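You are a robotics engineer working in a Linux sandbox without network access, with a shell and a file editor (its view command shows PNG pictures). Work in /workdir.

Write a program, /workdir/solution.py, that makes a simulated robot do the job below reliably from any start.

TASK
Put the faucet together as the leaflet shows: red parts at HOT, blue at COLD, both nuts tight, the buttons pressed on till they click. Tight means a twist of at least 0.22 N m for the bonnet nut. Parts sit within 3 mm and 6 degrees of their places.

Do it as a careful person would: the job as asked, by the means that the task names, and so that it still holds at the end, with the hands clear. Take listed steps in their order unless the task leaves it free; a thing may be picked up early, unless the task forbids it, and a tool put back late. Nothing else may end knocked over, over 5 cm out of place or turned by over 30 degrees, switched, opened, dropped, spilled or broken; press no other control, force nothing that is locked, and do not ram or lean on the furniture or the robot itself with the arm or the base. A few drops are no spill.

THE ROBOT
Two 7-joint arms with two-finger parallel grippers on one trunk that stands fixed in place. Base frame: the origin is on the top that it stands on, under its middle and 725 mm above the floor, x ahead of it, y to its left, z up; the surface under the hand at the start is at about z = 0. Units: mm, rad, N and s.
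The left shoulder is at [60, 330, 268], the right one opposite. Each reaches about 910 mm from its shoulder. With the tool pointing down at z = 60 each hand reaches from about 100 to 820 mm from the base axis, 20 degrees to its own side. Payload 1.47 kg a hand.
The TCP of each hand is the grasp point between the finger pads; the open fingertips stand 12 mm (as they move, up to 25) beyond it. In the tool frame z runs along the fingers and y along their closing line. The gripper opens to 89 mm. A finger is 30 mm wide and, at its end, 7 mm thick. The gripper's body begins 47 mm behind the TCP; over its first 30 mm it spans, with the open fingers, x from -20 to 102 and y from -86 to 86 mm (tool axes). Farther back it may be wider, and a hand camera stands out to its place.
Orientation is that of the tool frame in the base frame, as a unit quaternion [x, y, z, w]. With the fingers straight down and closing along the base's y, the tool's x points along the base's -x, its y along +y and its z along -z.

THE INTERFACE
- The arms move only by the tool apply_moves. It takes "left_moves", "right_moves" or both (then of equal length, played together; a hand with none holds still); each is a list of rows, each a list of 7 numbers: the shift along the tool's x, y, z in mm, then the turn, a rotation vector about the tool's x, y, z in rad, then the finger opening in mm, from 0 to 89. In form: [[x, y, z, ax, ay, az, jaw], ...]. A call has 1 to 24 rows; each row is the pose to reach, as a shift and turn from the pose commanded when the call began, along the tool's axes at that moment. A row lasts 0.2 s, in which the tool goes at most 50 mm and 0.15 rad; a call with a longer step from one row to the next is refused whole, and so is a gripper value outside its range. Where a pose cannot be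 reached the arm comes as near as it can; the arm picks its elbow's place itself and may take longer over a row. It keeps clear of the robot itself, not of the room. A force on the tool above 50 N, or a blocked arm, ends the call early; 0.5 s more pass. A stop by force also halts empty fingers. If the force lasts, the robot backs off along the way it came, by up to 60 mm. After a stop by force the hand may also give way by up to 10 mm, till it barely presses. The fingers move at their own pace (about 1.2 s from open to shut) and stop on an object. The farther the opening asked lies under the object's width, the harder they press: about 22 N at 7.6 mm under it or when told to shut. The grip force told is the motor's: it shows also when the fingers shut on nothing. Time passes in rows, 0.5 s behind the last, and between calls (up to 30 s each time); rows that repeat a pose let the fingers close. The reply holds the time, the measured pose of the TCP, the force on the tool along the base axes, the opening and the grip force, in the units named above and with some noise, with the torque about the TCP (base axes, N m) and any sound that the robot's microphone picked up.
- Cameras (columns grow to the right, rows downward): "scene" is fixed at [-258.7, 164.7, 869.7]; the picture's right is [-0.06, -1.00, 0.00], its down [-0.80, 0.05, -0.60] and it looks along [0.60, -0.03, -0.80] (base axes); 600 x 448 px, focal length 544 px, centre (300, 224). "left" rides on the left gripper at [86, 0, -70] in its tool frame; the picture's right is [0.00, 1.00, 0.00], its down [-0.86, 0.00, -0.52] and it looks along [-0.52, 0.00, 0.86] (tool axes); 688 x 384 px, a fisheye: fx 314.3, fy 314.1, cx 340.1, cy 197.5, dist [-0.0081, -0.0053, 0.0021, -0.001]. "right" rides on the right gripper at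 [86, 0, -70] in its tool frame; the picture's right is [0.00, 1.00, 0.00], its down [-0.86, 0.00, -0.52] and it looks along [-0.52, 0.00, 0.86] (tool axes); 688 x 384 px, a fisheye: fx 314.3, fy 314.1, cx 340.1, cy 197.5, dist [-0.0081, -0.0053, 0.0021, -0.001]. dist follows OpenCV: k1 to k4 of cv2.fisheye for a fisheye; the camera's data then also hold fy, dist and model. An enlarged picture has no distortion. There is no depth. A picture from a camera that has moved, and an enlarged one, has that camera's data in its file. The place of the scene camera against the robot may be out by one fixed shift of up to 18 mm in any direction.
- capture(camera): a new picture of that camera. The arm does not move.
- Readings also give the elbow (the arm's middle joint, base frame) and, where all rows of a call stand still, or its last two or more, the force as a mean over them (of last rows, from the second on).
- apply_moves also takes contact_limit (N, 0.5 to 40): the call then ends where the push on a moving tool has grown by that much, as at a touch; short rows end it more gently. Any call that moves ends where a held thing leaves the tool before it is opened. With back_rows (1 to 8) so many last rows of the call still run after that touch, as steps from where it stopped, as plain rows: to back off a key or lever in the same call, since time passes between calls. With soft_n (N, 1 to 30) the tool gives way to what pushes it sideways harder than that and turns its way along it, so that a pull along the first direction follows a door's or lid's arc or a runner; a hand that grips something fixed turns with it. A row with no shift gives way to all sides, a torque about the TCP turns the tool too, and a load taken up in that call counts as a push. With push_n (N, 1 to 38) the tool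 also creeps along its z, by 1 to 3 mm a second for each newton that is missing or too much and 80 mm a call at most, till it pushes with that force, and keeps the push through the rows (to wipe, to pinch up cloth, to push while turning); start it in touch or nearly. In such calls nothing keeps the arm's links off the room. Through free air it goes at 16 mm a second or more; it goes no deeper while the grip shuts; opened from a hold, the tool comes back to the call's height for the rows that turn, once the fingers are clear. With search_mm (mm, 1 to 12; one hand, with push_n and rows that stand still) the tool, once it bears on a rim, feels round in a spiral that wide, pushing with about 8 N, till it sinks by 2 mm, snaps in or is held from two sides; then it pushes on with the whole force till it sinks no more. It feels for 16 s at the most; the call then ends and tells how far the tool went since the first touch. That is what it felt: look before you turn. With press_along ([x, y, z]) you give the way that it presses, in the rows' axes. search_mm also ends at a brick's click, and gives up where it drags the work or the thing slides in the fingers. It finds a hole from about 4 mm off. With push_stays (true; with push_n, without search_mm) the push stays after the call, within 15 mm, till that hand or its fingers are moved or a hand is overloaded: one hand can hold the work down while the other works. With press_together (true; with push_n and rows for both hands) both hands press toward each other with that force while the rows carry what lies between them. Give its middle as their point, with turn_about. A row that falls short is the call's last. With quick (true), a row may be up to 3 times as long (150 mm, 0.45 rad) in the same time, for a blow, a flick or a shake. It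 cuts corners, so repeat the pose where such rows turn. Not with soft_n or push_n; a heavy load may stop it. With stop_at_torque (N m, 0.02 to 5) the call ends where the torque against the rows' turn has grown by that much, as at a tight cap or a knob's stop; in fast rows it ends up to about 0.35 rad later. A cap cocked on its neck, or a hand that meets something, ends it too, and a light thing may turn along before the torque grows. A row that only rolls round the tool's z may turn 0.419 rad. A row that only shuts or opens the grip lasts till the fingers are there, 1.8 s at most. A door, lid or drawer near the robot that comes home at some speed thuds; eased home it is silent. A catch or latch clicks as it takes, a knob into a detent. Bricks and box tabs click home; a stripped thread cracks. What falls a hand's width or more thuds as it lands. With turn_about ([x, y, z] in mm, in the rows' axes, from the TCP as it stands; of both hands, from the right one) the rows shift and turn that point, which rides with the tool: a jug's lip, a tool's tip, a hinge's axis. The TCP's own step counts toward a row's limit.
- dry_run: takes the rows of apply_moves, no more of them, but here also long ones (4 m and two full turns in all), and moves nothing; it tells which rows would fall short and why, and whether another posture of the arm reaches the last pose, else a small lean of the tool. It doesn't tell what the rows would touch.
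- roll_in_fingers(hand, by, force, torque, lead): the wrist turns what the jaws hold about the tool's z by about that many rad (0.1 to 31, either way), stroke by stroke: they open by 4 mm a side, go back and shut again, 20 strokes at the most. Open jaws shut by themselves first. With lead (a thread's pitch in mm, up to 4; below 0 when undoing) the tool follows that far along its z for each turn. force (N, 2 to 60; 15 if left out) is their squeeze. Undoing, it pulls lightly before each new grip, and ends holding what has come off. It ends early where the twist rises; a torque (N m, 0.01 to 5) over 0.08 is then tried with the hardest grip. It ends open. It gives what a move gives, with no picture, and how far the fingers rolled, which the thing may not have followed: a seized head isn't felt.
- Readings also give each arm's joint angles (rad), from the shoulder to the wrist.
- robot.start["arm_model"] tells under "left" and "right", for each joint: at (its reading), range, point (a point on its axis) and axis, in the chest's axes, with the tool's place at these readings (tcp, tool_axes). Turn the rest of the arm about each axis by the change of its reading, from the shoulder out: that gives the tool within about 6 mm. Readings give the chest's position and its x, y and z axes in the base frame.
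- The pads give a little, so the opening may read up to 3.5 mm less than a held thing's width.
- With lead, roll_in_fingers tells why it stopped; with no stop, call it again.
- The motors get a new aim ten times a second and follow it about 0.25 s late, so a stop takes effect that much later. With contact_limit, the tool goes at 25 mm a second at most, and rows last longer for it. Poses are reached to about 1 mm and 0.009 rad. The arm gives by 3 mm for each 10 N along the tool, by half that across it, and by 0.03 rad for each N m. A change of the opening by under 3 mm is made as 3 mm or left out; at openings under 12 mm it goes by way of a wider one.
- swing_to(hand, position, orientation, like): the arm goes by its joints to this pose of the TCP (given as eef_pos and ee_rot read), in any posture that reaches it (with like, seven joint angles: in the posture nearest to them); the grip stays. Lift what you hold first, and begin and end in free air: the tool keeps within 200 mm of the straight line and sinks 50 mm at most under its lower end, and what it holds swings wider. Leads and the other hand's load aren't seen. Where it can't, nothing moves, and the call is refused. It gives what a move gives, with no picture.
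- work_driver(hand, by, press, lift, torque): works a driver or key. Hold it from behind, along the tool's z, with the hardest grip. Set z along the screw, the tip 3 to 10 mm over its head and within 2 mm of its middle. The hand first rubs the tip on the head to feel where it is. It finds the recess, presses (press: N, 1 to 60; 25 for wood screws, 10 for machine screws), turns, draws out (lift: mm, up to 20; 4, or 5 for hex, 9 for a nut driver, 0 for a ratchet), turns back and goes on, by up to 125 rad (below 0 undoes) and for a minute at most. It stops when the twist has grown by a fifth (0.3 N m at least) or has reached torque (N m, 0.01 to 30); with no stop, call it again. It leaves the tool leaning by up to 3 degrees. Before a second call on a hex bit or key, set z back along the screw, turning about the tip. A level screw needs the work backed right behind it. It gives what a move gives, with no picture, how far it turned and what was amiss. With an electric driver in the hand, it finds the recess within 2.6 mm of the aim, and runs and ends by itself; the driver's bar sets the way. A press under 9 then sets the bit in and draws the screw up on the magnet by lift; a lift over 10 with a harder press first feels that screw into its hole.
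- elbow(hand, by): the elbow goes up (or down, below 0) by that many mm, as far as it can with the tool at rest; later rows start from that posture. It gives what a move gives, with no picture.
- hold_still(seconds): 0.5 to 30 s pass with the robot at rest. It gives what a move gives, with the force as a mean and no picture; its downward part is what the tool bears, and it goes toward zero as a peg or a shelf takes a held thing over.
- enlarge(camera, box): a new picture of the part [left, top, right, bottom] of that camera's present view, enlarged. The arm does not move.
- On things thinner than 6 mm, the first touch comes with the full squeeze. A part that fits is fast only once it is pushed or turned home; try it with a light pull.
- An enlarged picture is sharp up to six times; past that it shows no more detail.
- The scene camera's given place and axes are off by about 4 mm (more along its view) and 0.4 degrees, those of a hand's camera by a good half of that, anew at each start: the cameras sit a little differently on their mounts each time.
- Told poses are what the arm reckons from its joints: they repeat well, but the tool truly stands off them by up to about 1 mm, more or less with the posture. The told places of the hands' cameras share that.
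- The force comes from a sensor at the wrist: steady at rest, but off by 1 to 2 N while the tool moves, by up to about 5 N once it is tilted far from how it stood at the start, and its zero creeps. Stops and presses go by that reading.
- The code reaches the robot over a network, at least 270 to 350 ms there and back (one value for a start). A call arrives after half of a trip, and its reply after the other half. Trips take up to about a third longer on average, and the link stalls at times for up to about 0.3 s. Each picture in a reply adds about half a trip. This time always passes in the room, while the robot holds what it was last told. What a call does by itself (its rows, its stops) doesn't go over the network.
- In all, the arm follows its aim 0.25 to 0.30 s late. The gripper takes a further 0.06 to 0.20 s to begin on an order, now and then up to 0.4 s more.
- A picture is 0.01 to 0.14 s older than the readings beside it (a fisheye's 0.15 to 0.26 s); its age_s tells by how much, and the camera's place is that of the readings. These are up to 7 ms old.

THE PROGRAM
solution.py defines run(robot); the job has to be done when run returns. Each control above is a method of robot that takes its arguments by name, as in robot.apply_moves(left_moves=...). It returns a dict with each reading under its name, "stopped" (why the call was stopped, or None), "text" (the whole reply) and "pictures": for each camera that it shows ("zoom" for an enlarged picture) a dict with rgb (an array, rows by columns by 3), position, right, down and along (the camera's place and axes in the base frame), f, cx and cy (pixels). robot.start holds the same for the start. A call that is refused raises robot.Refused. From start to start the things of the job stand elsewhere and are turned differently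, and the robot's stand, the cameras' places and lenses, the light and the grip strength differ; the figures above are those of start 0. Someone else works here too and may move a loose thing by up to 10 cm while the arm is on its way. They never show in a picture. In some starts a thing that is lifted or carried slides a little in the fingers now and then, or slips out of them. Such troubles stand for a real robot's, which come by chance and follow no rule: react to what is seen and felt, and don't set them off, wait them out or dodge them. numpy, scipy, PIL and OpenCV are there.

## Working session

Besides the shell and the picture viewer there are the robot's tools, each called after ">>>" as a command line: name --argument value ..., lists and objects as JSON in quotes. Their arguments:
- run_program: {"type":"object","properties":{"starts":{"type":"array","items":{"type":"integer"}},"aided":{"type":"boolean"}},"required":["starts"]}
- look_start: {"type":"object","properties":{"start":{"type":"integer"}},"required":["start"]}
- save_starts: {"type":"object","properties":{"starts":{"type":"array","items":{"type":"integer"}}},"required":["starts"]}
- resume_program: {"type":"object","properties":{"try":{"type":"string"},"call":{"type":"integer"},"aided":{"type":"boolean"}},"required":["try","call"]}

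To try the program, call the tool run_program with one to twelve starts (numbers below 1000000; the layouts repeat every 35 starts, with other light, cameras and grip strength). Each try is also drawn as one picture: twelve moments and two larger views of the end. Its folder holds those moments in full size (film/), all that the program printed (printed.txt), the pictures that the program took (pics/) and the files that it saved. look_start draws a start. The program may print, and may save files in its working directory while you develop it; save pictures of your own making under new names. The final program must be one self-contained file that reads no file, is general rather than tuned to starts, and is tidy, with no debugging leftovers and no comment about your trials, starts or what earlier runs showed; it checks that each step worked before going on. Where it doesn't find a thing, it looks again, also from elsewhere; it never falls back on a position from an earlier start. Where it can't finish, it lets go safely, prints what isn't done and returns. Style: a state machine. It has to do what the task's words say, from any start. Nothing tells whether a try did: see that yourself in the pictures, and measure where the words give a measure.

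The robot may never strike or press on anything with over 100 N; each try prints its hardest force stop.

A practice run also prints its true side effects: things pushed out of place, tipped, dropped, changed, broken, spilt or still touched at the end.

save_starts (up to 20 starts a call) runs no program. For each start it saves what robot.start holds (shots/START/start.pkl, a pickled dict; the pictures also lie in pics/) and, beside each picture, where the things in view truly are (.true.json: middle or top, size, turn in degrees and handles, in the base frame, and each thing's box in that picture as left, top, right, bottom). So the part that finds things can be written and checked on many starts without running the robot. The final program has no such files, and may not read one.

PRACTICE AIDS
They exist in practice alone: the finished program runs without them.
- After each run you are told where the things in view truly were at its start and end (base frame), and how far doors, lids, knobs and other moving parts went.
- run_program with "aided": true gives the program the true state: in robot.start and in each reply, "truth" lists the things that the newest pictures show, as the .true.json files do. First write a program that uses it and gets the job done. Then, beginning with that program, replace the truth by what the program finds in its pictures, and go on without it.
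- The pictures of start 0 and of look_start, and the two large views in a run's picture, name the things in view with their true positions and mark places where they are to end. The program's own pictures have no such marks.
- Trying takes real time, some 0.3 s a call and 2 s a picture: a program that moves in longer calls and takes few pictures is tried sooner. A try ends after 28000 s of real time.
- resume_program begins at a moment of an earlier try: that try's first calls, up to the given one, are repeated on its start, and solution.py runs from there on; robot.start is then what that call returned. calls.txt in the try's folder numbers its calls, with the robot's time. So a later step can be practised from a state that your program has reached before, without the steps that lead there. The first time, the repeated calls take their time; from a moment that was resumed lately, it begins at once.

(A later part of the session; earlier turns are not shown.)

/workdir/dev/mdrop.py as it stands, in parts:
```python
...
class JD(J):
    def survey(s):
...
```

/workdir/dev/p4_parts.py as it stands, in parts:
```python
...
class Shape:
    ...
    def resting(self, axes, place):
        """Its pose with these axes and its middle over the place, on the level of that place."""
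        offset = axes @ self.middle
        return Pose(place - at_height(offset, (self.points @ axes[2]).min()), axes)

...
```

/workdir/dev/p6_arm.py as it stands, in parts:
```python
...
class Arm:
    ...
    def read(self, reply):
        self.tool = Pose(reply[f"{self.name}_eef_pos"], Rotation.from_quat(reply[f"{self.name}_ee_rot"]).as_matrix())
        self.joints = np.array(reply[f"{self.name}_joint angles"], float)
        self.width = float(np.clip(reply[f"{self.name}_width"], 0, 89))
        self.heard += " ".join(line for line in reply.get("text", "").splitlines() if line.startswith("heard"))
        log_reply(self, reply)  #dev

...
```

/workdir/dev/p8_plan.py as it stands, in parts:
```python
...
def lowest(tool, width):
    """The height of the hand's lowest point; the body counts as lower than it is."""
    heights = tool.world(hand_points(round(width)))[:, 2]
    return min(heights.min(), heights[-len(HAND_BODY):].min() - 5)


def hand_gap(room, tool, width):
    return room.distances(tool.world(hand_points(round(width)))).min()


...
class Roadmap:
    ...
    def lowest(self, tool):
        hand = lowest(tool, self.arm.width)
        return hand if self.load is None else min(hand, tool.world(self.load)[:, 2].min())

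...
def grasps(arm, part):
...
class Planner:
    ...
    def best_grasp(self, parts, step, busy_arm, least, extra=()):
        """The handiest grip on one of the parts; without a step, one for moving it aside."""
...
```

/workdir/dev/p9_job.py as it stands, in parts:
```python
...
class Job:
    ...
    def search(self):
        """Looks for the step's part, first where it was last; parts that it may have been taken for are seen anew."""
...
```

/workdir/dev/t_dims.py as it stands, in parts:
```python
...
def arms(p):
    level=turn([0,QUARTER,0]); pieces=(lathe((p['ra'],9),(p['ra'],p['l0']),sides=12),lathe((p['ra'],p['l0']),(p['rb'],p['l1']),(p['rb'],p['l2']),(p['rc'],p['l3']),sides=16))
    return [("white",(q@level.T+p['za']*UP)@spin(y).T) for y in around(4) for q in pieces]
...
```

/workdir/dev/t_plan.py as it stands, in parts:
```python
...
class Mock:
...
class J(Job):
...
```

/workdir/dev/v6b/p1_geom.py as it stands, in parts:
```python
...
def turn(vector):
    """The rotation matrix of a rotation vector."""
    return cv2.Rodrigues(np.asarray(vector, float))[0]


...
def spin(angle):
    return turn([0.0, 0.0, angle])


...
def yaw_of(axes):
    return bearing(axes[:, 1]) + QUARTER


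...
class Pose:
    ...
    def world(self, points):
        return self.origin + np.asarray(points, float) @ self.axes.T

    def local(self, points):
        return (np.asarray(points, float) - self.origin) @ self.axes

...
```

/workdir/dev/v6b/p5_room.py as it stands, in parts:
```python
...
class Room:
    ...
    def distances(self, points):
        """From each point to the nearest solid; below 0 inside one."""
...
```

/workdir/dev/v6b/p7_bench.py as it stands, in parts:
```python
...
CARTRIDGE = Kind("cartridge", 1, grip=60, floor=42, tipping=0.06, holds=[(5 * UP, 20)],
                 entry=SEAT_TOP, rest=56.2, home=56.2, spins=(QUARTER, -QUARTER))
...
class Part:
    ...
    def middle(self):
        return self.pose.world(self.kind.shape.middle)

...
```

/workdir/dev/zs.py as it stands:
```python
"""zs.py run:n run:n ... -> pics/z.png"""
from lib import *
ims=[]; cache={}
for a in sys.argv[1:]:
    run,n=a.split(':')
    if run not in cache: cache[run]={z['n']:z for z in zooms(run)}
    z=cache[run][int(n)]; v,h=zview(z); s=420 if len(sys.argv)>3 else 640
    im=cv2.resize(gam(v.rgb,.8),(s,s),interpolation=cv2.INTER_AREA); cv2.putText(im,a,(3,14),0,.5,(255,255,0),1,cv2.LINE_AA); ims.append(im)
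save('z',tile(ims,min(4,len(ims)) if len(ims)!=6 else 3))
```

View /workdir/pics/f.png

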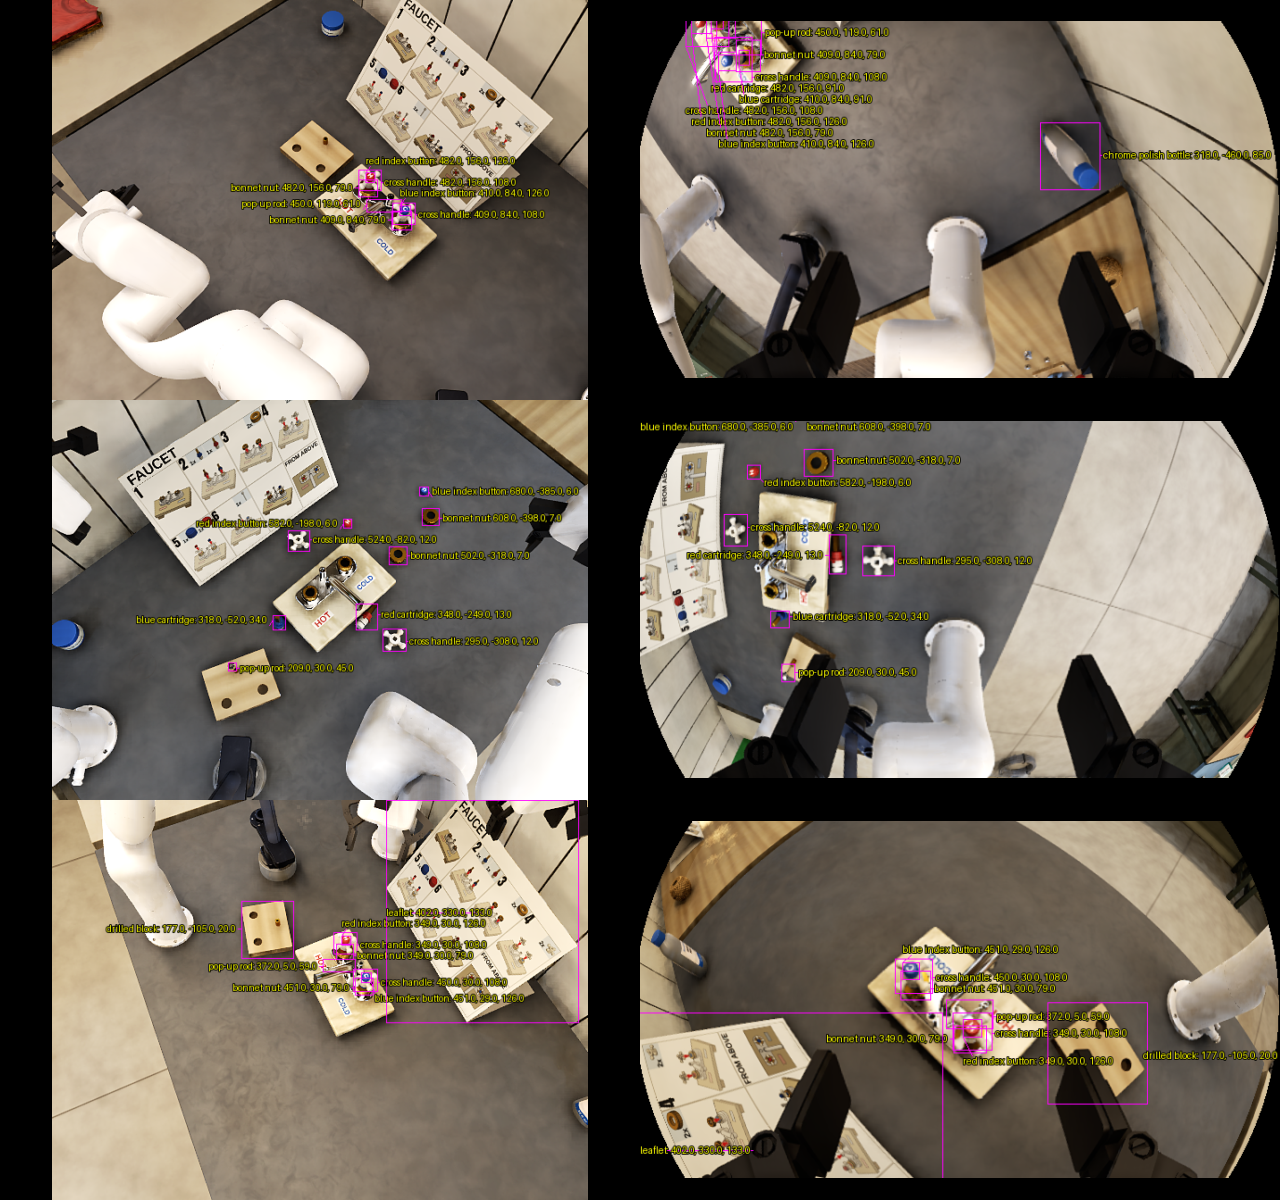

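```bash
cd /workdir/dev; cat t_mdrop.py | head -70; cat p5_room.py; sed -n 15,40p p1_geom.py
```

```text
from mdrop import *
if not os.path.exists('/tmp/fitted.pkl'):
    out=[]
    for e in drops():
        if not e['z']: continue
        b=fake_bench(e['F'],e['B'],e['L']); c=e['centre']; l=e['F'].local(c); kind=KIND[e['kind']]
        if c[2]>50 and abs(abs(l[1])-51)<3 and abs(l[0])<7: continue
        cu=b.closeup(fake_arm(e['z']),c,62,e['paint']); p=Part(kind,e['paint'],None,40 if c[2]>40 else 0)
        m=locate(p,cu,c+[5,-5,0],25)
        if not m: print('not located',e['tag']); continue
        if np.linalg.norm(p.middle()-c)>3.5 or abs(math.degrees(p.pose.tilt())-e['truth']['tilt'])>8: print('off',e['tag'],p.middle()-c,math.degrees(p.pose.tilt()),e['truth']['tilt'])
        out.append(dict(tag=e['tag'],kind=e['kind'],paint=e['paint'],i=e['i'],k=e['k'],F=(e['F'].origin,e['F'].yaw),pose=(p.pose.origin,p.pose.axes),ground=p.ground,level=p.level,lettered=p.lettered))
    pickle.dump(out,open('/tmp/fitted.pkl','wb')); sys.exit()
import io
E=pickle.load(open('/tmp/fitted.pkl','rb'))
if sys.argv[3:]: E=[e for e in E if e['tag'].split()[0] in sys.argv[3:]]
for e in E[int(sys.argv[1])::int(sys.argv[2])]:
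    e['F']=Frame(*e['F']); e['pose']=Pose(*e['pose']); k=e['k']%35
    t=time.time(); r=Mock(k); j=JD(r); j.k=k; j.e=e; j.out=[]; r.job=j; st=j.survey; buf=io.StringIO()
    with contextlib.redirect_stdout(buf):
        while st:
            try: st=st()
            except Setback as x: j.out.append('[%s]'%str(x)[:22]); st=j.after(x)
    print('%-15s'%e['tag'],'OK  ' if j.steps==[] else 'FAIL',e['F'].local(e['pose'].world(KIND[e['kind']].shape.middle)).round(0),'t%.0f'%math.degrees(e['pose'].tilt()),' '.join(j.out),'cpu %.0f'%(time.time()-t),r.bad or '',flush=True)
# --------------------------------------------------------------------------
# What stands in the way, and the room that the hand needs
# --------------------------------------------------------------------------

class Solid:
    """An upright box with rounded corners; its +x face may lean back by that many mm."""

    def __init__(self, frame, middle, half, top, rounding=0.0, bottom=-1000.0, lean=0.0):
        self.frame = Frame(frame.world([*middle, 0.0]), frame.yaw)
        self.half, self.top, self.rounding, self.bottom, self.lean = half, top, rounding, bottom, lean

    def corners(self):
        rim = np.clip(circle(math.sqrt(2), 0.0, around(32))[:, :2], -1, 1) * self.half
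        rim = rim + circle(self.rounding, 0.0, around(32))[:, :2]
        upper = np.column_stack([np.minimum(rim[:, 0], self.half[0] + self.rounding - self.lean), rim[:, 1]])
        return self.frame.world(np.vstack([np.column_stack([ring, np.full(32, z)])
                                           for ring, z in ((rim, max(self.bottom, 0.0)), (upper, self.top))]))


def column(place, radius, top, bottom=-1000.0):
    return Solid(Frame(at_height(place, 0), 0), (0, 0), (0, 0), top, radius, bottom)


class Room:
    def __init__(self, solids):
        self.solids = solids
        self.table = np.array([[*s.frame.origin[:2], math.cos(s.frame.yaw), math.sin(s.frame.yaw), *s.half,
                                s.rounding, s.top, s.bottom, s.lean / s.top] for s in solids], np.float32).T

    def distances(self, points):
        """From each point to the nearest solid; below 0 inside one."""
        middle_x, middle_y, cos, sin, half_x, half_y, rounding, top, bottom, lean = self.table
        x, y, z = np.asarray(points, np.float32).T[:, :, None]
        x, y = (x - middle_x) * cos + (y - middle_y) * sin, (y - middle_y) * cos - (x - middle_x) * sin
        out_x, out_y = np.maximum((x + lean * z - half_x) / np.hypot(1, lean), -x - half_x), np.abs(y) - half_y
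        level = beyond(out_x, out_y) - rounding
        return beyond(level, np.maximum(z - top, bottom - z)).min(1)

    def shade(self, view):
        """The pixels of a view that the solids cover."""
        canvas = np.zeros(view.rgb.shape[:2], np.uint8)
        for solid in self.solids:
            corners = solid.corners()
            corners = corners[unit(corners - view.position) @ view.axes[:, 2] > 0.05]
            if len(corners) > 2:
                fill_hull(canvas, view.project(corners), 1)
        return canvas > 0


def beyond(a, b):
    return np.sqrt(np.maximum(a, 0) ** 2 + np.maximum(b, 0) ** 2) + np.minimum(np.maximum(a, b), 0)


BASE = Frame((0, 0, 0), 0)
TRUNK = [column((0, 0), 52, 66), Solid(BASE, (-14, 0), (98, 30), 103, bottom=78),
         Solid(BASE, (-100, 0), (132, 0), 900, rounding=22, lean=243)]


def faucet_solids(faucet):
    solids = [Solid(faucet, (0, 0), (27, 81), 53), column(faucet.world([ROD_BEHIND, 0, 0]), 7.5, TUBE_TOP + 1)]
    solids += [Solid(faucet, (middle, 0), (half, 4), top, 6.5, bottom) for middle, half, top, bottom in (
        (4, 4, 97, 0), (23, 3, 106, 70), (48, 11, 115, 84), (86, 16, 124, 85))]
    for side in (1, -1):
        seat = faucet.world([0, side * SEAT_OFFSET, 0])
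        solids += [column(seat, 21, 70), column(seat, 16, SEAT_TOP + 1)]
    return solids


def lattice(low, high, step):
    """Points on the faces of a box."""
    points = np.stack(np.meshgrid(*[np.linspace(a, b, math.ceil((b - a) / step) + 1) for a, b in zip(low, high)]), -1)
    points = points.reshape(-1, 3)
    return points[np.any((points == low) | (points == high), axis=1)]


HAND_BODY = np.vstack([
    lattice((-20, -52, -100), (27, 52, -47), 18), lattice((-34, -55, -160), (34, 55, -100), 34),
    lattice((-54, -22, -122), (-29, 22, -82), 22), lattice((45, -24, -115), (109, 24, -50), 17),
    lathe((48, -160), (48, -210), (48, -260), sides=10)])
LINK_RADIUS = 58.0


def tip_depth(width):
    """How far the fingertips stand beyond the TCP."""
    return float(np.interp(width, (0, 8, 20, 38, 60, 89), (24.3, 24.9, 25.1, 24.2, 20.9, 12.3)))


def finger_pieces(width):
    """Both fingers as convex pieces in the tool's frame."""
    inner, tip = width / 2, tip_depth(width)
    knuckle = np.array([0.0, np.interp(width, (20, 46, 89), (61, 72, 86)), -np.interp(width, (20, 46, 89), (47, 54, 72))])
    pivot = np.array([0.0, inner + 22, tip - 42])
    link = np.vstack([np.linspace(pivot, knuckle, 5) + [x, 0, 0] for x in (-10, 10)] + [cuboid((-10, inner + 7, -47), (10, 30 + inner, -47))])
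    pieces = [lattice((-15, inner, tip - 50), (15, inner + 7, tip), 10),
              lattice((-10, inner + 7, tip - 45), (10, inner + 15, tip - 9), 12), link]
    return pieces + [piece * [1, -1, 1] for piece in pieces]


@functools.lru_cache(maxsize=64)
def hand_points(width):
    return np.vstack(finger_pieces(width) + [HAND_BODY])


# Sizes of the things (mm). The faucet's frame lies between its seats, x along the spout.
# --------------------------------------------------------------------------

BOARD_TOP, BOARD_HALF, BOARD_MIDDLE = 40.0, (75.0, 115.0), (25.0, 0.0)
LABEL_AHEAD, LABEL_HALF = 52.0, (12.0, 26.0)
SEAT_OFFSET, SEAT_TOP, SEAT_BORE = 50.8, 80.2, 10.5
ROD_BEHIND, TUBE_TOP = -17.0, 92.0
THREAD_LEAD = 1.5
BLOCK_TOP, BLOCK_HALF, BLOCK_HOLE, BLOCK_ROD = 24.0, (70.0, 55.0), (40.0, -27.0), (0.0, 30.0)
LEAFLET_HALF, LEAFLET_TOP, LEAFLET_LEAN = (96.5, 210.0), 265.0, 134.0

# --------------------------------------------------------------------------
# Geometry (mm and rad; base frame unless told otherwise)
# --------------------------------------------------------------------------

UP = np.array([0.0, 0.0, 1.0])
QUARTER = math.pi / 2


def wrap(angle, period=2 * math.pi):
    return (angle + period / 2) % period - period / 2


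def turn(vector):
    """The rotation matrix of a rotation vector."""
    return cv2.Rodrigues(np.asarray(vector, float))[0]
```

```bash
cd /workdir; python3 - <<'EOF'
import glob,re,numpy as np
n=0
for f in sorted(glob.glob('runs/01[0-9]_*/log.txt')+glob.glob('runs/020_*/log.txt')):
    L=open(f).read().split('\n'); fa=None; st=None; inj=False; n+=1
    for i,l in enumerate(L):
        m=re.search(r'survey \[([^\]]*)\]',l)
        if m: fa=np.array(m.group(1).split(),float)
        if ' STATE ' in l: st=l.split('STATE')[1]
        if ' -> ' in l: last=l
        if 'SETBACK' in l and 'left the fingers' in l:
            p=np.array(re.search(r'-> \[([^\]]*)\]',last).group(1).split(),float)
            mv=[x for x in L[i-6:i] if ' move ' in x or ' swing ' in x][-1]
            print(f[5:18],st[:32].ljust(33),'d %.0f z %.0f'%(np.linalg.norm(p[:2]-fa[:2]),p[2]),mv.split()[1], L[-2][:8])
print(n)
EOF
```

```text
013_start13/l  insert blue cartridge at COLD    d 130 z 272 swing  178.4 S
013_start3/lo  set_down handle at COLD          d 320 z 112 swing  775.5  
013_start5/lo  pick blue cartridge at COLD      d 187 z 258 move  418.6  
015_start12/l  insert blue button at COLD       d 175 z 159 swing  820.4  
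015_start13/l  pick nut at COLD                 d 294 z 92 move  697.2  
015_start13/l  insert handle at HOT             d 43 z 165 swing  697.2  
015_start3/lo  pick red cartridge at HOT        d 142 z 136 move  985.2  
015_start3/lo  recover nut at COLD              d 50 z 160 move  985.2  
015_start5/lo  insert handle at COLD            d 236 z 123 swing  682.4  
017_start39/l  pick nut at COLD                 d 323 z 92 move  849.1  
017_start44/l  pick red cartridge at HOT        d 335 z 136 move  957.4  
018_start75/l  insert nut at COLD               d 50 z 222 swing  757.6  
019_start116/  pick nut at HOT                  d 205 z 85 move  835.3  
019_start116/  set_down handle at COLD          d 334 z 85 swing  835.3  
019_start120/  insert red cartridge at HOT      d 138 z 161 swing  860.4  
019_start121/  pick handle at COLD              d 175 z 135 move 1070.3  
019_start122/  pick red cartridge at HOT        d 141 z 136 move  977.0  
020_start113/  insert rod at the middle         d 18 z 135 move 1989.2 l
85
```

```bash
cd /workdir/dev; cat mdrop.py; sed -n 1,200p t_plan.py | head -90
```

```text
# mock planner on the drop dataset: the dropped part, as fitted, must get to its place
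from t_plan import *
class JD(J):
    def survey(s):
        st=J.survey(s); e=s.e; b=s.bench; F=b.faucet
        # put the part at the same place relative to the faucet
        rel=e['F'].inverse().carrying(e['pose']); pose=F.carrying(rel); kind=KIND[e['kind']]
        i=[n for n,x in enumerate(s.steps) if x.kind is kind and x.paint==(e['paint'] if kind in(CARTRIDGE,BUTTON) else None)]
        i=i[e['i']%len(i)]
        for x in s.steps[:i]:
            b.placed.append(x.result(F)); b.loose.remove([p for p in b.loose if x.takes(p)][0])
        s.steps=s.steps[i:i+1]; b.loose=[p for p in b.loose if not s.step.takes(p) and apart(p.middle(),pose.world(kind.shape.middle))>50]
        p=Part(kind,s.step.paint,pose,e['ground']); p.level=e['level']; p.lettered=e['lettered']; b.loose.append(p)
        for a in s.arms: a.faucet=F
        b.rod_in_sleeve=False
        return s.choose
    def set_down(s):
        r=Job.set_down(s); p=s.part; s.out.append('->t%.0f'%math.degrees(p.pose.tilt())); p.lettered=p.kind is BUTTON and p.upright(); return r
    def in_stock(s): return any(map(s.step.takes,s.bench.loose))
    def search(s):
        if s.step.setbacks<5: s.bench.loose.append(s.lost); return s.choose
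        return s.finish
    def forget(s,p): s.lost=p; Job.forget(s,p)

def setup(tag):
    e=[e for e in pickle.load(open('/tmp/fitted.pkl','rb')) if e['tag'].split()[0]==tag][0]
    e['F']=Frame(*e['F']); e['pose']=Pose(*e['pose']); k=e['k']%35
    r=Mock(k); j=JD(r); j.k=k; j.e=e; j.out=[]; r.job=j; j.survey(); return j,j.bench.loose[-1]
from lib import *
import time
class Refused(Exception): pass
class Mock:
    Refused=Refused
    def __init__(s,k):
        s.start=pickle.load(open(f'/workdir/shots/{k}/start.pkl','rb')); s.start.pop('truth',None); s.st={k:v for k,v in s.start.items() if k.startswith(('left_','right_'))}; s.t=0; s.swings=0; s.job=None; s.bad=[]
    def rep(s,**k): return dict(s.st,time_s=s.t,stopped=None,text='',**k) if 'stopped' not in k else dict(s.st,time_s=s.t,**k)
    def put(s,h,p,R,q): s.st[h+'_eef_pos']=np.array(p); s.st[h+'_ee_rot']=Rotation.from_matrix(R).as_quat(); s.st[h+'_joint angles']=q
    def swing_to(s,hand,position,orientation,like):
        s.t+=1.2+1.0*np.abs(np.array(like)-s.st[hand+'_joint angles']).max(); s.swings+=1; s.put(hand,position,Rotation.from_quat(orientation).as_matrix(),np.array(like)); return s.rep()
    def apply_moves(s,left_moves=None,right_moves=None,**o):
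        h='left' if left_moves else 'right'; rows=np.array(left_moves or right_moves); arm=s.job.arms[h=='right']
        d=np.diff(np.vstack([np.zeros(7),rows]),axis=0); assert np.linalg.norm(d[:,:3],axis=1).max()<=50 and np.linalg.norm(d[:,3:6],axis=1).max()<=.15 and len(rows)<=24
        g=arm.aim.carrying(Pose(rows[-1,:3],turn(rows[-1,3:6]))); stop=None
        if 'contact_limit' in o and arm.held and apart(g.carrying(arm.in_hand).origin,s.job.step.place(arm.faucet,0))<3 and len(rows)>5: g=g.moved(5*UP); stop='touch'
        q=arm.chain.posture(g.origin,g.axes,arm.joints)
        if q is None: s.bad.append(('unreach',g.origin)); q=arm.joints
        s.put(h,g.origin,g.axes,q); s.t+=.8+.2*len(rows)
        j=rows[-1,6]; s.st[h+'_width']=j if j else s.job.grasp.width
        return s.rep(stopped=stop,text='')
    def roll_in_fingers(s,hand,**k): s.st[hand+'_width']=58; s.t+=90; return dict(s.rep(stopped='twist',text='fingers rolled: 19'),**{'fingers rolled':19})
    def hold_still(s,**k): return s.rep()
NAMES={'cartridge':CARTRIDGE,'nut':NUT,'handle':HANDLE,'button':BUTTON,'rod':ROD}
class J(Job):
    def survey(s):
        looks=[Colours(v) for v in survey_views(s.k)]
        for arm in s.arms:
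            axes=pointing_down(math.pi,LOOK_DOWN); st=Pose([330,arm.sign*170,540]-axes@arm.mount.origin,axes); arm.swing(st,arm.posture(st))
        F,hot=find_faucet(looks); Lf=find_leaflet(looks,F); B=find_block(looks,near(F.origin,600)&~near(F.world([25,0,0]),120))
        s.bench=Bench(F,Lf,B,looks); sides=((hot,'HOT'),(-hot,'COLD')); s.mover=Mover(s.robot,s.arms,s.bench); s.planner=Planner(s.mover)
        s.steps=[Step(kind,*side) for kind in KINDS[:-1] for side in sides]+[Step(ROD,0,'the middle')]; s.bench.note_rod()
        for t in truth(s.k):
            n=t['name'].split(); kind=NAMES.get(n[-1])
            if kind and kind is not ROD:
                ax=spin(math.radians(t['yaw'])) if not t['tilt'] else spin(math.radians(-55))@turn([0,math.radians(t['tilt']),0])
                p=Part(kind,n[0] if n[0] in('red','blue') else None,kind.shape.resting(ax,at_height(t['centre'],0))); p.lettered=kind is BUTTON; s.bench.loose.append(p)
        return s.sight_seats
    def seats_by(s,arm):
        F=s.bench.faucet; out=bearing(F.origin-arm.chain.shoulder)
        for yaw,h in ((135,230),(45,165),(-45,165),(-135,230)):
            tool=Pose(F.world([0,0,h]),pointing_down(out+arm.sign*math.radians(yaw)))
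            if fits(arm,s.mover.room(),tool,89,15) is None: print('   calib pose bad',arm.name,yaw)
            else: s.mover.travel(arm,tool)
        return np.zeros(6),F
    def sight_part(s,*a): pass
    def sight_grip(s,*a): pass
    def inspect(s,arm): arm.held.pose=arm.tool.carrying(arm.in_hand)
    def excess(s): return 0
    def captive(s,arm): return True
    def check(s):
        s.arm.held and s.arm.let_go(); s.mover.rise(s.arm,CRUISE+8); s.bench.placed.append(s.part); s.steps.pop(0); return s.choose
    def search(s): return s.finish
    def pick(s):
        g=s.grasp; s.out.append('%s%s%s(%.0f)'%(g.arm.name[0].upper(),g.part.kind.name[0],'' if g.direct() else ' p%.0f s%.0f'%(math.degrees(g.pitch),g.shift),g.gap)); return Job.pick(s)
def go(k,edit=None):
    t=time.time(); r=Mock(k); j=J(r); j.k=k; j.out=[]; r.job=j; st=j.survey
    while st:
        try: st=st()
        except Setback as e: st=j.after(e)
        if edit and j.bench: edit(j); edit=None
    print(k,' '.join(j.out),'sim %.0f swings %d cpu %.0f'%(r.t,r.swings,time.time()-t),r.bad or '')
if __name__=='__main__':
    for k in map(int,sys.argv[1:]): go(k)
```

```bash
cd /workdir/dev; ls /tmp/fitted.pkl; cat > t_115.py <<'EOF'
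from mdrop import *
k=10
r=Mock(k); j=J(r); j.k=k; j.out=[]; r.job=j; j.survey(); b=j.bench; F=b.faucet
print(F.origin, np.degrees(F.yaw))
p=[p for p in b.loose if p.kind is CARTRIDGE and p.paint=='red'][0]
for a in j.arms: a.faucet=F
for yawz in (45,225,56.8,236.8):
    p.pose=CARTRIDGE.shape.resting(spin(np.radians(yawz))@turn([0,np.radians(97),0])@spin(np.radians(50)),np.array([348.1,-249.1,0]))
    print(yawz, F.local(p.middle()), 'gap',j.mover.room(p).distances(p.pose.world(CARTRIDGE.shape.points)).min())
    for b.allowance,m in j.MARGINS:
        g=j.planner.best_grasp([p],j.step,None,m)
        print('  ',m,g and (g.arm.name,np.degrees([yaw_of(g.tool.axes),g.pitch]),g.shift,g.gap,g.lengthwise,g.hold))
    room=j.mover.room(p)
    G=sorted([(hand_gap(room,g.tool,g.opening),np.degrees(yaw_of(g.tool.axes)).round(),np.degrees(g.pitch).round(),g.shift,g.lengthwise,g.hold is not None,round(g.bite,1),g.opening,round(lowest(g.tool,g.width),1)) for g in grasps(j.arms[1],p)],reverse=True)
    for x in G[:6]: print('     ',x)
EOF
OMP_NUM_THREADS=1 timeout 300 python3 t_115.py; cd ..; python3 dev/zs.py 020_start115:25 2>/dev/null || (cd dev; python3 zs.py 020_start115:25)
```

```text
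/tmp/fitted.pkl
[ 408. -156.    0.] 224.0
45 [107.76  25.36  12.82] gap -27.505165
   1.5 ('right', array([225.  , -14.32]), 0, np.float32(3.1301882), np.False_, (array([0., 0., 5.]), 20))
   0.5 ('right', array([225.  , -14.32]), 0, np.float32(3.1301882), np.False_, (array([0., 0., 5.]), 20))
   -1.5 ('right', array([225.  , -14.32]), 0, np.float32(3.1301882), np.False_, (array([0., 0., 5.]), 20))
      (np.float32(3.0810025), np.float64(225.0), np.float64(-14.0), 0, np.False_, True, 7, 31.0, np.float64(5.9))
      (np.float32(-1.743103), np.float64(225.0), np.float64(-7.0), 0, np.False_, True, 7, 31.0, np.float64(7.7))
      (np.float32(-7.487709), np.float64(225.0), np.float64(0.0), 0, np.False_, True, 7, 31.0, np.float64(9.4))
      (np.float32(-7.759104), np.float64(225.0), np.float64(14.0), 0, np.False_, True, 7, 31.0, np.float64(5.9))
      (np.float32(-7.7699323), np.float64(225.0), np.float64(7.0), 0, np.False_, True, 7, 31.0, np.float64(7.7))
      (np.float32(-9.614722), np.float64(45.0), np.float64(-7.0), 0, np.False_, True, 7, 31.0, np.float64(7.7))
225 [107.76  25.36  12.82] gap -28.582508
   1.5 ('left', array([225., -20.]), 0, np.float32(6.0030465), np.False_, None)
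   0.5 ('left', array([225., -20.]), 0, np.float32(6.0030465), np.False_, None)
   -1.5 ('left', array([225., -20.]), 0, np.float32(6.0030465), np.False_, None)
      (np.float32(6.004459), np.float64(225.0), np.float64(-20.0), 0, np.False_, False, np.float64(3.2), 22.270656422444176, np.float64(1.6))
      (np.float32(5.561613), np.float64(45.0), np.float64(45.0), 11, np.False_, False, 7, 22.270656422444176, np.float64(2.0))
      (np.float32(4.437487), np.float64(225.0), np.float64(-25.0), 0, np.False_, False, np.float64(2.0), 22.270656422444176, np.float64(1.6))
      (np.float32(4.303131), np.float64(225.0), np.float64(-35.0), -6, np.False_, False, np.float64(3.6), 22.270656422444176, np.float64(1.6))
      (np.float32(3.0930462), np.float64(45.0), np.float64(50.0), 11, np.False_, False, 7, 22.270656422444176, np.float64(2.2))
      (np.float32(3.0358696), np.float64(45.0), np.float64(40.0), 6, np.False_, False, np.float64(3.0), 22.270656422444176, np.float64(1.6))
56.8 [107.76  25.36  12.82] gap -27.523159
   1.5 None
   0.5 ('right', array([236.8 , -14.32]), 0, np.float32(0.85790235), np.False_, (array([0., 0., 5.]), 20))
   -1.5 ('right', array([236.8 , -14.32]), 0, np.float32(0.85790235), np.False_, (array([0., 0., 5.]), 20))
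      (np.float32(0.8572761), np.float64(237.0), np.float64(-14.0), 0, np.False_, True, 7, 31.0, np.float64(5.9))
      (np.float32(-1.743103), np.float64(237.0), np.float64(-7.0), 0, np.False_, True, 7, 31.0, np.float64(7.7))
      (np.float32(-6.855914), np.float64(57.0), np.float64(-14.0), 0, np.False_, True, 7, 31.0, np.float64(5.9))
      (np.float32(-7.487709), np.float64(237.0), np.float64(0.0), 0, np.False_, True, 7, 31.0, np.float64(9.4))
      (np.float32(-8.074572), np.float64(57.0), np.float64(14.0), 0, np.False_, True, 7, 31.0, np.float64(5.9))
      (np.float32(-8.3340225), np.float64(57.0), np.float64(-7.0), 0, np.False_, True, 7, 31.0, np.float64(7.7))
236.8 [107.76  25.36  12.82] gap -28.720325
   1.5 ('left', array([236.8, -15. ]), 0, np.float32(2.555748), np.False_, None)
   0.5 ('left', array([236.8, -15. ]), 0, np.float32(2.555748), np.False_, None)
   -1.5 ('left', array([236.8, -15. ]), 0, np.float32(2.555748), np.False_, None)
      (np.float32(2.5487175), np.float64(237.0), np.float64(-15.0), 0, np.False_, False, np.float64(4.4), 22.270656422444176, np.float64(1.6))
      (np.float32(1.9955177), np.float64(57.0), np.float64(45.0), 11, np.False_, False, 7, 22.270656422444176, np.float64(2.0))
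      (np.float32(1.2310276), np.float64(237.0), np.float64(-20.0), 0, np.False_, False, np.float64(3.2), 22.270656422444176, np.float64(1.6))
      (np.float32(1.163475), np.float64(237.0), np.float64(-35.0), -6, np.False_, False, np.float64(3.6), 22.270656422444176, np.float64(1.6))
      (np.float32(0.9715729), np.float64(57.0), np.float64(35.0), 6, np.False_, False, np.float64(3.6), 22.270656422444176, np.float64(1.6))
      (np.float32(0.8980713), np.float64(57.0), np.float64(50.0), 11, np.False_, False, 7, 22.270656422444176, np.float64(2.2))
```

View /workdir/pics/z.png

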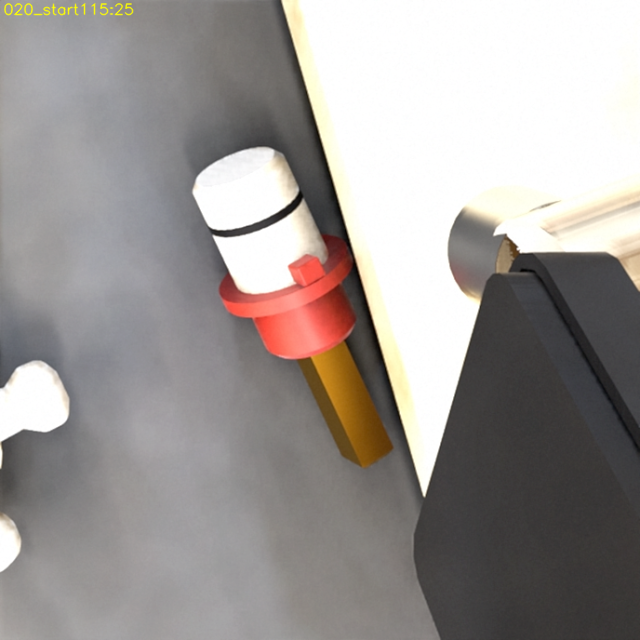

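```bash
cd /workdir/dev; sed -i 's/(45,225,56.8,236.8)/(134,314,322)/; s/348.1,-249.1,0/344.1,-252.1,0/' t_115.py; OMP_NUM_THREADS=1 timeout 300 python3 t_115.py | sed 's/np\.float[0-9]*//g'
```

```text
[ 408. -156.    0.] 224.0
134 [112.72  24.74  12.82] gap -2.1732025
   1.5 ('left', array([224., -30.]), 6, (4.410248), np.True_, None)
   0.5 ('left', array([224., -30.]), 6, (4.410248), np.True_, None)
   -1.5 ('left', array([224., -30.]), 6, (4.410248), np.True_, None)
      ((4.4080124), (224.0), (-30.0), 6, np.True_, False, (0.8), 81.09724795295881, (1.6))
      ((1.8494892), (224.0), (-25.0), 6, np.True_, False, (2.6), 81.09724795295881, (1.6))
      ((-0.5663605), (44.0), (65.0), 6, np.True_, False, 7, 81.09724795295881, (1.7))
      ((-1.7973785), (224.0), (-30.0), 0, np.True_, False, (4.3), 81.09724795295881, (1.6))
      ((-1.9061203), (44.0), (60.0), 6, np.True_, False, (6.8), 81.09724795295881, (1.6))
      ((-2.6794357), (44.0), (65.0), 11, np.True_, False, 7, 81.09724795295881, (6.2))
314 [112.72  24.74  12.82] gap -2.173195
   1.5 ('left', array([224., -30.]), 6, (4.410248), np.True_, None)
   0.5 ('left', array([224., -30.]), 6, (4.410248), np.True_, None)
   -1.5 ('left', array([224., -30.]), 6, (4.410248), np.True_, None)
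      ((4.4080124), (224.0), (-30.0), 6, np.True_, False, (0.8), 81.09724795295881, (1.6))
      ((1.8494892), (224.0), (-25.0), 6, np.True_, False, (2.6), 81.09724795295881, (1.6))
      ((-0.5663605), (44.0), (65.0), 6, np.True_, False, 7, 81.09724795295881, (1.7))
      ((-1.7973785), (224.0), (-30.0), 0, np.True_, False, (4.3), 81.09724795295881, (1.6))
      ((-1.9061203), (44.0), (60.0), 6, np.True_, False, (6.8), 81.09724795295881, (1.6))
      ((-2.6794357), (44.0), (65.0), 11, np.True_, False, 7, 81.09724795295881, (6.2))
322 [112.72  24.74  12.82] gap -0.9269867
   1.5 None
   0.5 None
   -1.5 ('right', array([232., -20.]), 11, (0.43748856), np.True_, None)
      ((0.27009583), (232.0), (-20.0), 11, np.True_, False, (2.5), 81.09724795295892, (1.6))
      ((-1.415741), (232.0), (-30.0), 6, np.True_, False, (0.8), 81.09724795295892, (1.6))
      ((-2.6940384), (232.0), (-25.0), 6, np.True_, False, (2.6), 81.09724795295892, (1.6))
      ((-3.7322235), (52.0), (45.0), 0, np.True_, False, (0.9), 81.09724795295887, (1.6))
      ((-4.9200134), (232.0), (-20.0), 6, np.True_, False, (4.3), 81.09724795295892, (1.6))
      ((-5.2107544), (52.0), (65.0), 11, np.True_, False, 7, 81.09724795295887, (6.2))
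```

```bash
cd /workdir/dev; cat par.sh; export OMP_NUM_THREADS=1; (timeout 500 python3 t_mdrop.py 0 2 > /tmp/md0.txt 2>&1 &) ; timeout 500 python3 t_mdrop.py 1 2 > /tmp/md1.txt 2>&1; sleep 5; cat /tmp/md0.txt /tmp/md1.txt | awk '{print $3}' | sort | uniq -c; grep -h -v " OK " /tmp/md[01].txt | cut -c1-250
```

```text
#!/bin/bash
# par.sh script args : runs "script 0 2 args" and "script 1 2 args" side by side
s=$1; shift; export OMP_NUM_THREADS=1
timeout 560 python3 $s 0 2 "$@" > /tmp/o0 2>&1 & timeout 560 python3 $s 1 2 "$@" > /tmp/o1 2>&1; wait; cat /tmp/o0 /tmp/o1
     61 OK
```

```bash
cd /workdir/dev; cat build.py; python3 build.py final; cd ..; awk 'length>120' solution.py | wc -l; awk 'length>120 {print FILENAME": "FNR": "length}' dev/p*.py | head -0; for f in dev/p*.py; do awk -v f=$f 'length>120 && !/#dev/ {print f":"FNR": "$0}' $f; done | cut -c5-; python3 -m pyflakes solution.py 2>&1 | head; python3 -m pycodestyle --version 2>&1 | head -1
```

```text
import glob,sys,re
src=''.join(open(f).read() for f in sorted(glob.glob('/workdir/dev/p[0-9]_*.py')))
if sys.argv[1:2]==['final']:
    src=''.join(l for l in src.splitlines(True) if not l.rstrip().endswith('#dev'))
    src=re.sub(r'\n{4,}','\n\n\n',src).rstrip()+'\n'
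else:
    src+='\n\n'+open('/workdir/dev/devlog.py').read()
    for extra in sys.argv[2:]: src+='\n\n'+open(extra).read()
open('/workdir/solution.py','w').write(src); compile(src,'solution.py','exec'); print(len(src.splitlines()),'lines')
2298 lines
24
p4_parts.py:80:     "rod in sleeve": Shape([("brass", lathe((6.0, 19), (6.0, 35))), ("metal", lathe((2.1, 35), (2.1, ROD_NECK))), KNOB]),
p4_parts.py:222:         direction, strength = grain(cv2.GaussianBlur(np.dstack([names == colour for colour in {"", *shape.colours}]).astype(np.float32), (0, 0), 0.7))
p4_parts.py:424:         fit = least_squares(lambda p: spokes[:, :2] @ p[:2] + p[2] - edge, [0, 0, SEAT_BORE], loss="cauchy", f_scale=0.1)
p5_room.py:91:     knuckle = np.array([0.0, np.interp(width, (20, 46, 89), (61, 72, 86)), -np.interp(width, (20, 46, 89), (47, 54, 72))])
p5_room.py:93:     link = np.vstack([np.linspace(pivot, knuckle, 5) + [x, 0, 0] for x in (-10, 10)] + [cuboid((-10, inner + 7, -47), (10, 30 + inner, -47))])
p6_arm.py:100:         reply = self.robot.roll_in_fingers(hand=self.name, by=by, force=20, lead=math.copysign(THREAD_LEAD, by), **options)
p6_arm.py:149:         picture = self.robot.enlarge(camera=self.name, box=[x - reach, y - reach, x + reach, y + reach])["pictures"]["zoom"]
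p6_arm.py:162:     return View(picture, picture["position"] + tool_axes @ error[:3], turn(tool_axes @ error[3:6]) @ camera_axes(picture))
p7_bench.py:67:             frame, top = Frame(at_height(self.pose.origin, 0), bearing(self.pose.axes[:, 0])), np.vstack(pieces)[:, 2].max()
p7_bench.py:104:         self.back = faucet.local(leaflet.world([[-LEAFLET_HALF[0], side * LEAFLET_HALF[1], 0] for side in (1, -1)]))[:, 0].min()
p7_bench.py:167:         rivals = [other for other in self.loose if other.paint == part.paint and apart(other.middle(), part.middle()) < 24]
p7_bench.py:208:         close, wide = (cv2.medianBlur(np.clip(80 * look.value, 0, 255).astype(np.uint8), size) / 80 for size in (31, 71))
p7_bench.py:213:                    (look.white & ~wood & (look.value > np.minimum(1.2 * wide, 1.9)), 200, [(HANDLE, None), (NUT, None)])]
p7_bench.py:240:         weight = np.exp(-np.sum((self.points[..., :2] - hint[:2]) ** 2, -1) / spread ** 2) + 0.01 * near(self.faucet.origin, 600)
p8_plan.py:49:         self.nodes = [(arm.tool, arm.joints), *(node for node in nodes if node[1] is not None), (goal, arm.posture(goal))]
p8_plan.py:89:                     heapq.heappush(queue, (total + (node != last) * (0.6 + self.length(node, last)), total, path + [node]))
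p8_plan.py:132:         for (radius, z), yaw in itertools.product(((300, 420), (400, 480), (520, 480)), (30, 50, 70, 10, -10, -25, -50, 100)):
p8_plan.py:173:             if all(hand_gap(room, pose, arm.width) >= gap if strained else fits(arm, room, pose, arm.width, gap) is not None
p8_plan.py:324:         tool = kind.shape.resting(turn((goal - tilt) * closing) @ part.pose.axes, np.zeros(3)).carrying(in_hand.inverse())
p8_plan.py:398:                 turned = tool.turned((yaw - (bearing(axis) if lying else yaw_of(tool.axes))) * UP, np.zeros(3)).moved(place)
p9_job.py:111:             block = faucet and find_block(looks, near(faucet.origin, 600) & ~near(faucet.world([*BOARD_MIDDLE, 0]), 120))
p9_job.py:196:         if not (max(0.5, grasp.width - 4.5) < arm.width < grasp.width + 4 or part.kind is CARTRIDGE and 5 < arm.width < 12):
p9_job.py:240:         heights = {*(entry + np.array([16, 12, 8, 5, 2.5, 0, -2, -4])), *np.arange(-5, 10, 2.0), *np.arange(9, entry, 3.5)}
p9_job.py:437:         block = bench.rod_in_sleeve and bench.missing(ROD, None) > 0 and find_block([look], near(bench.block.origin, 150))
python3.13: No module named pyflakes
python3.13: No module named pycodestyle
```

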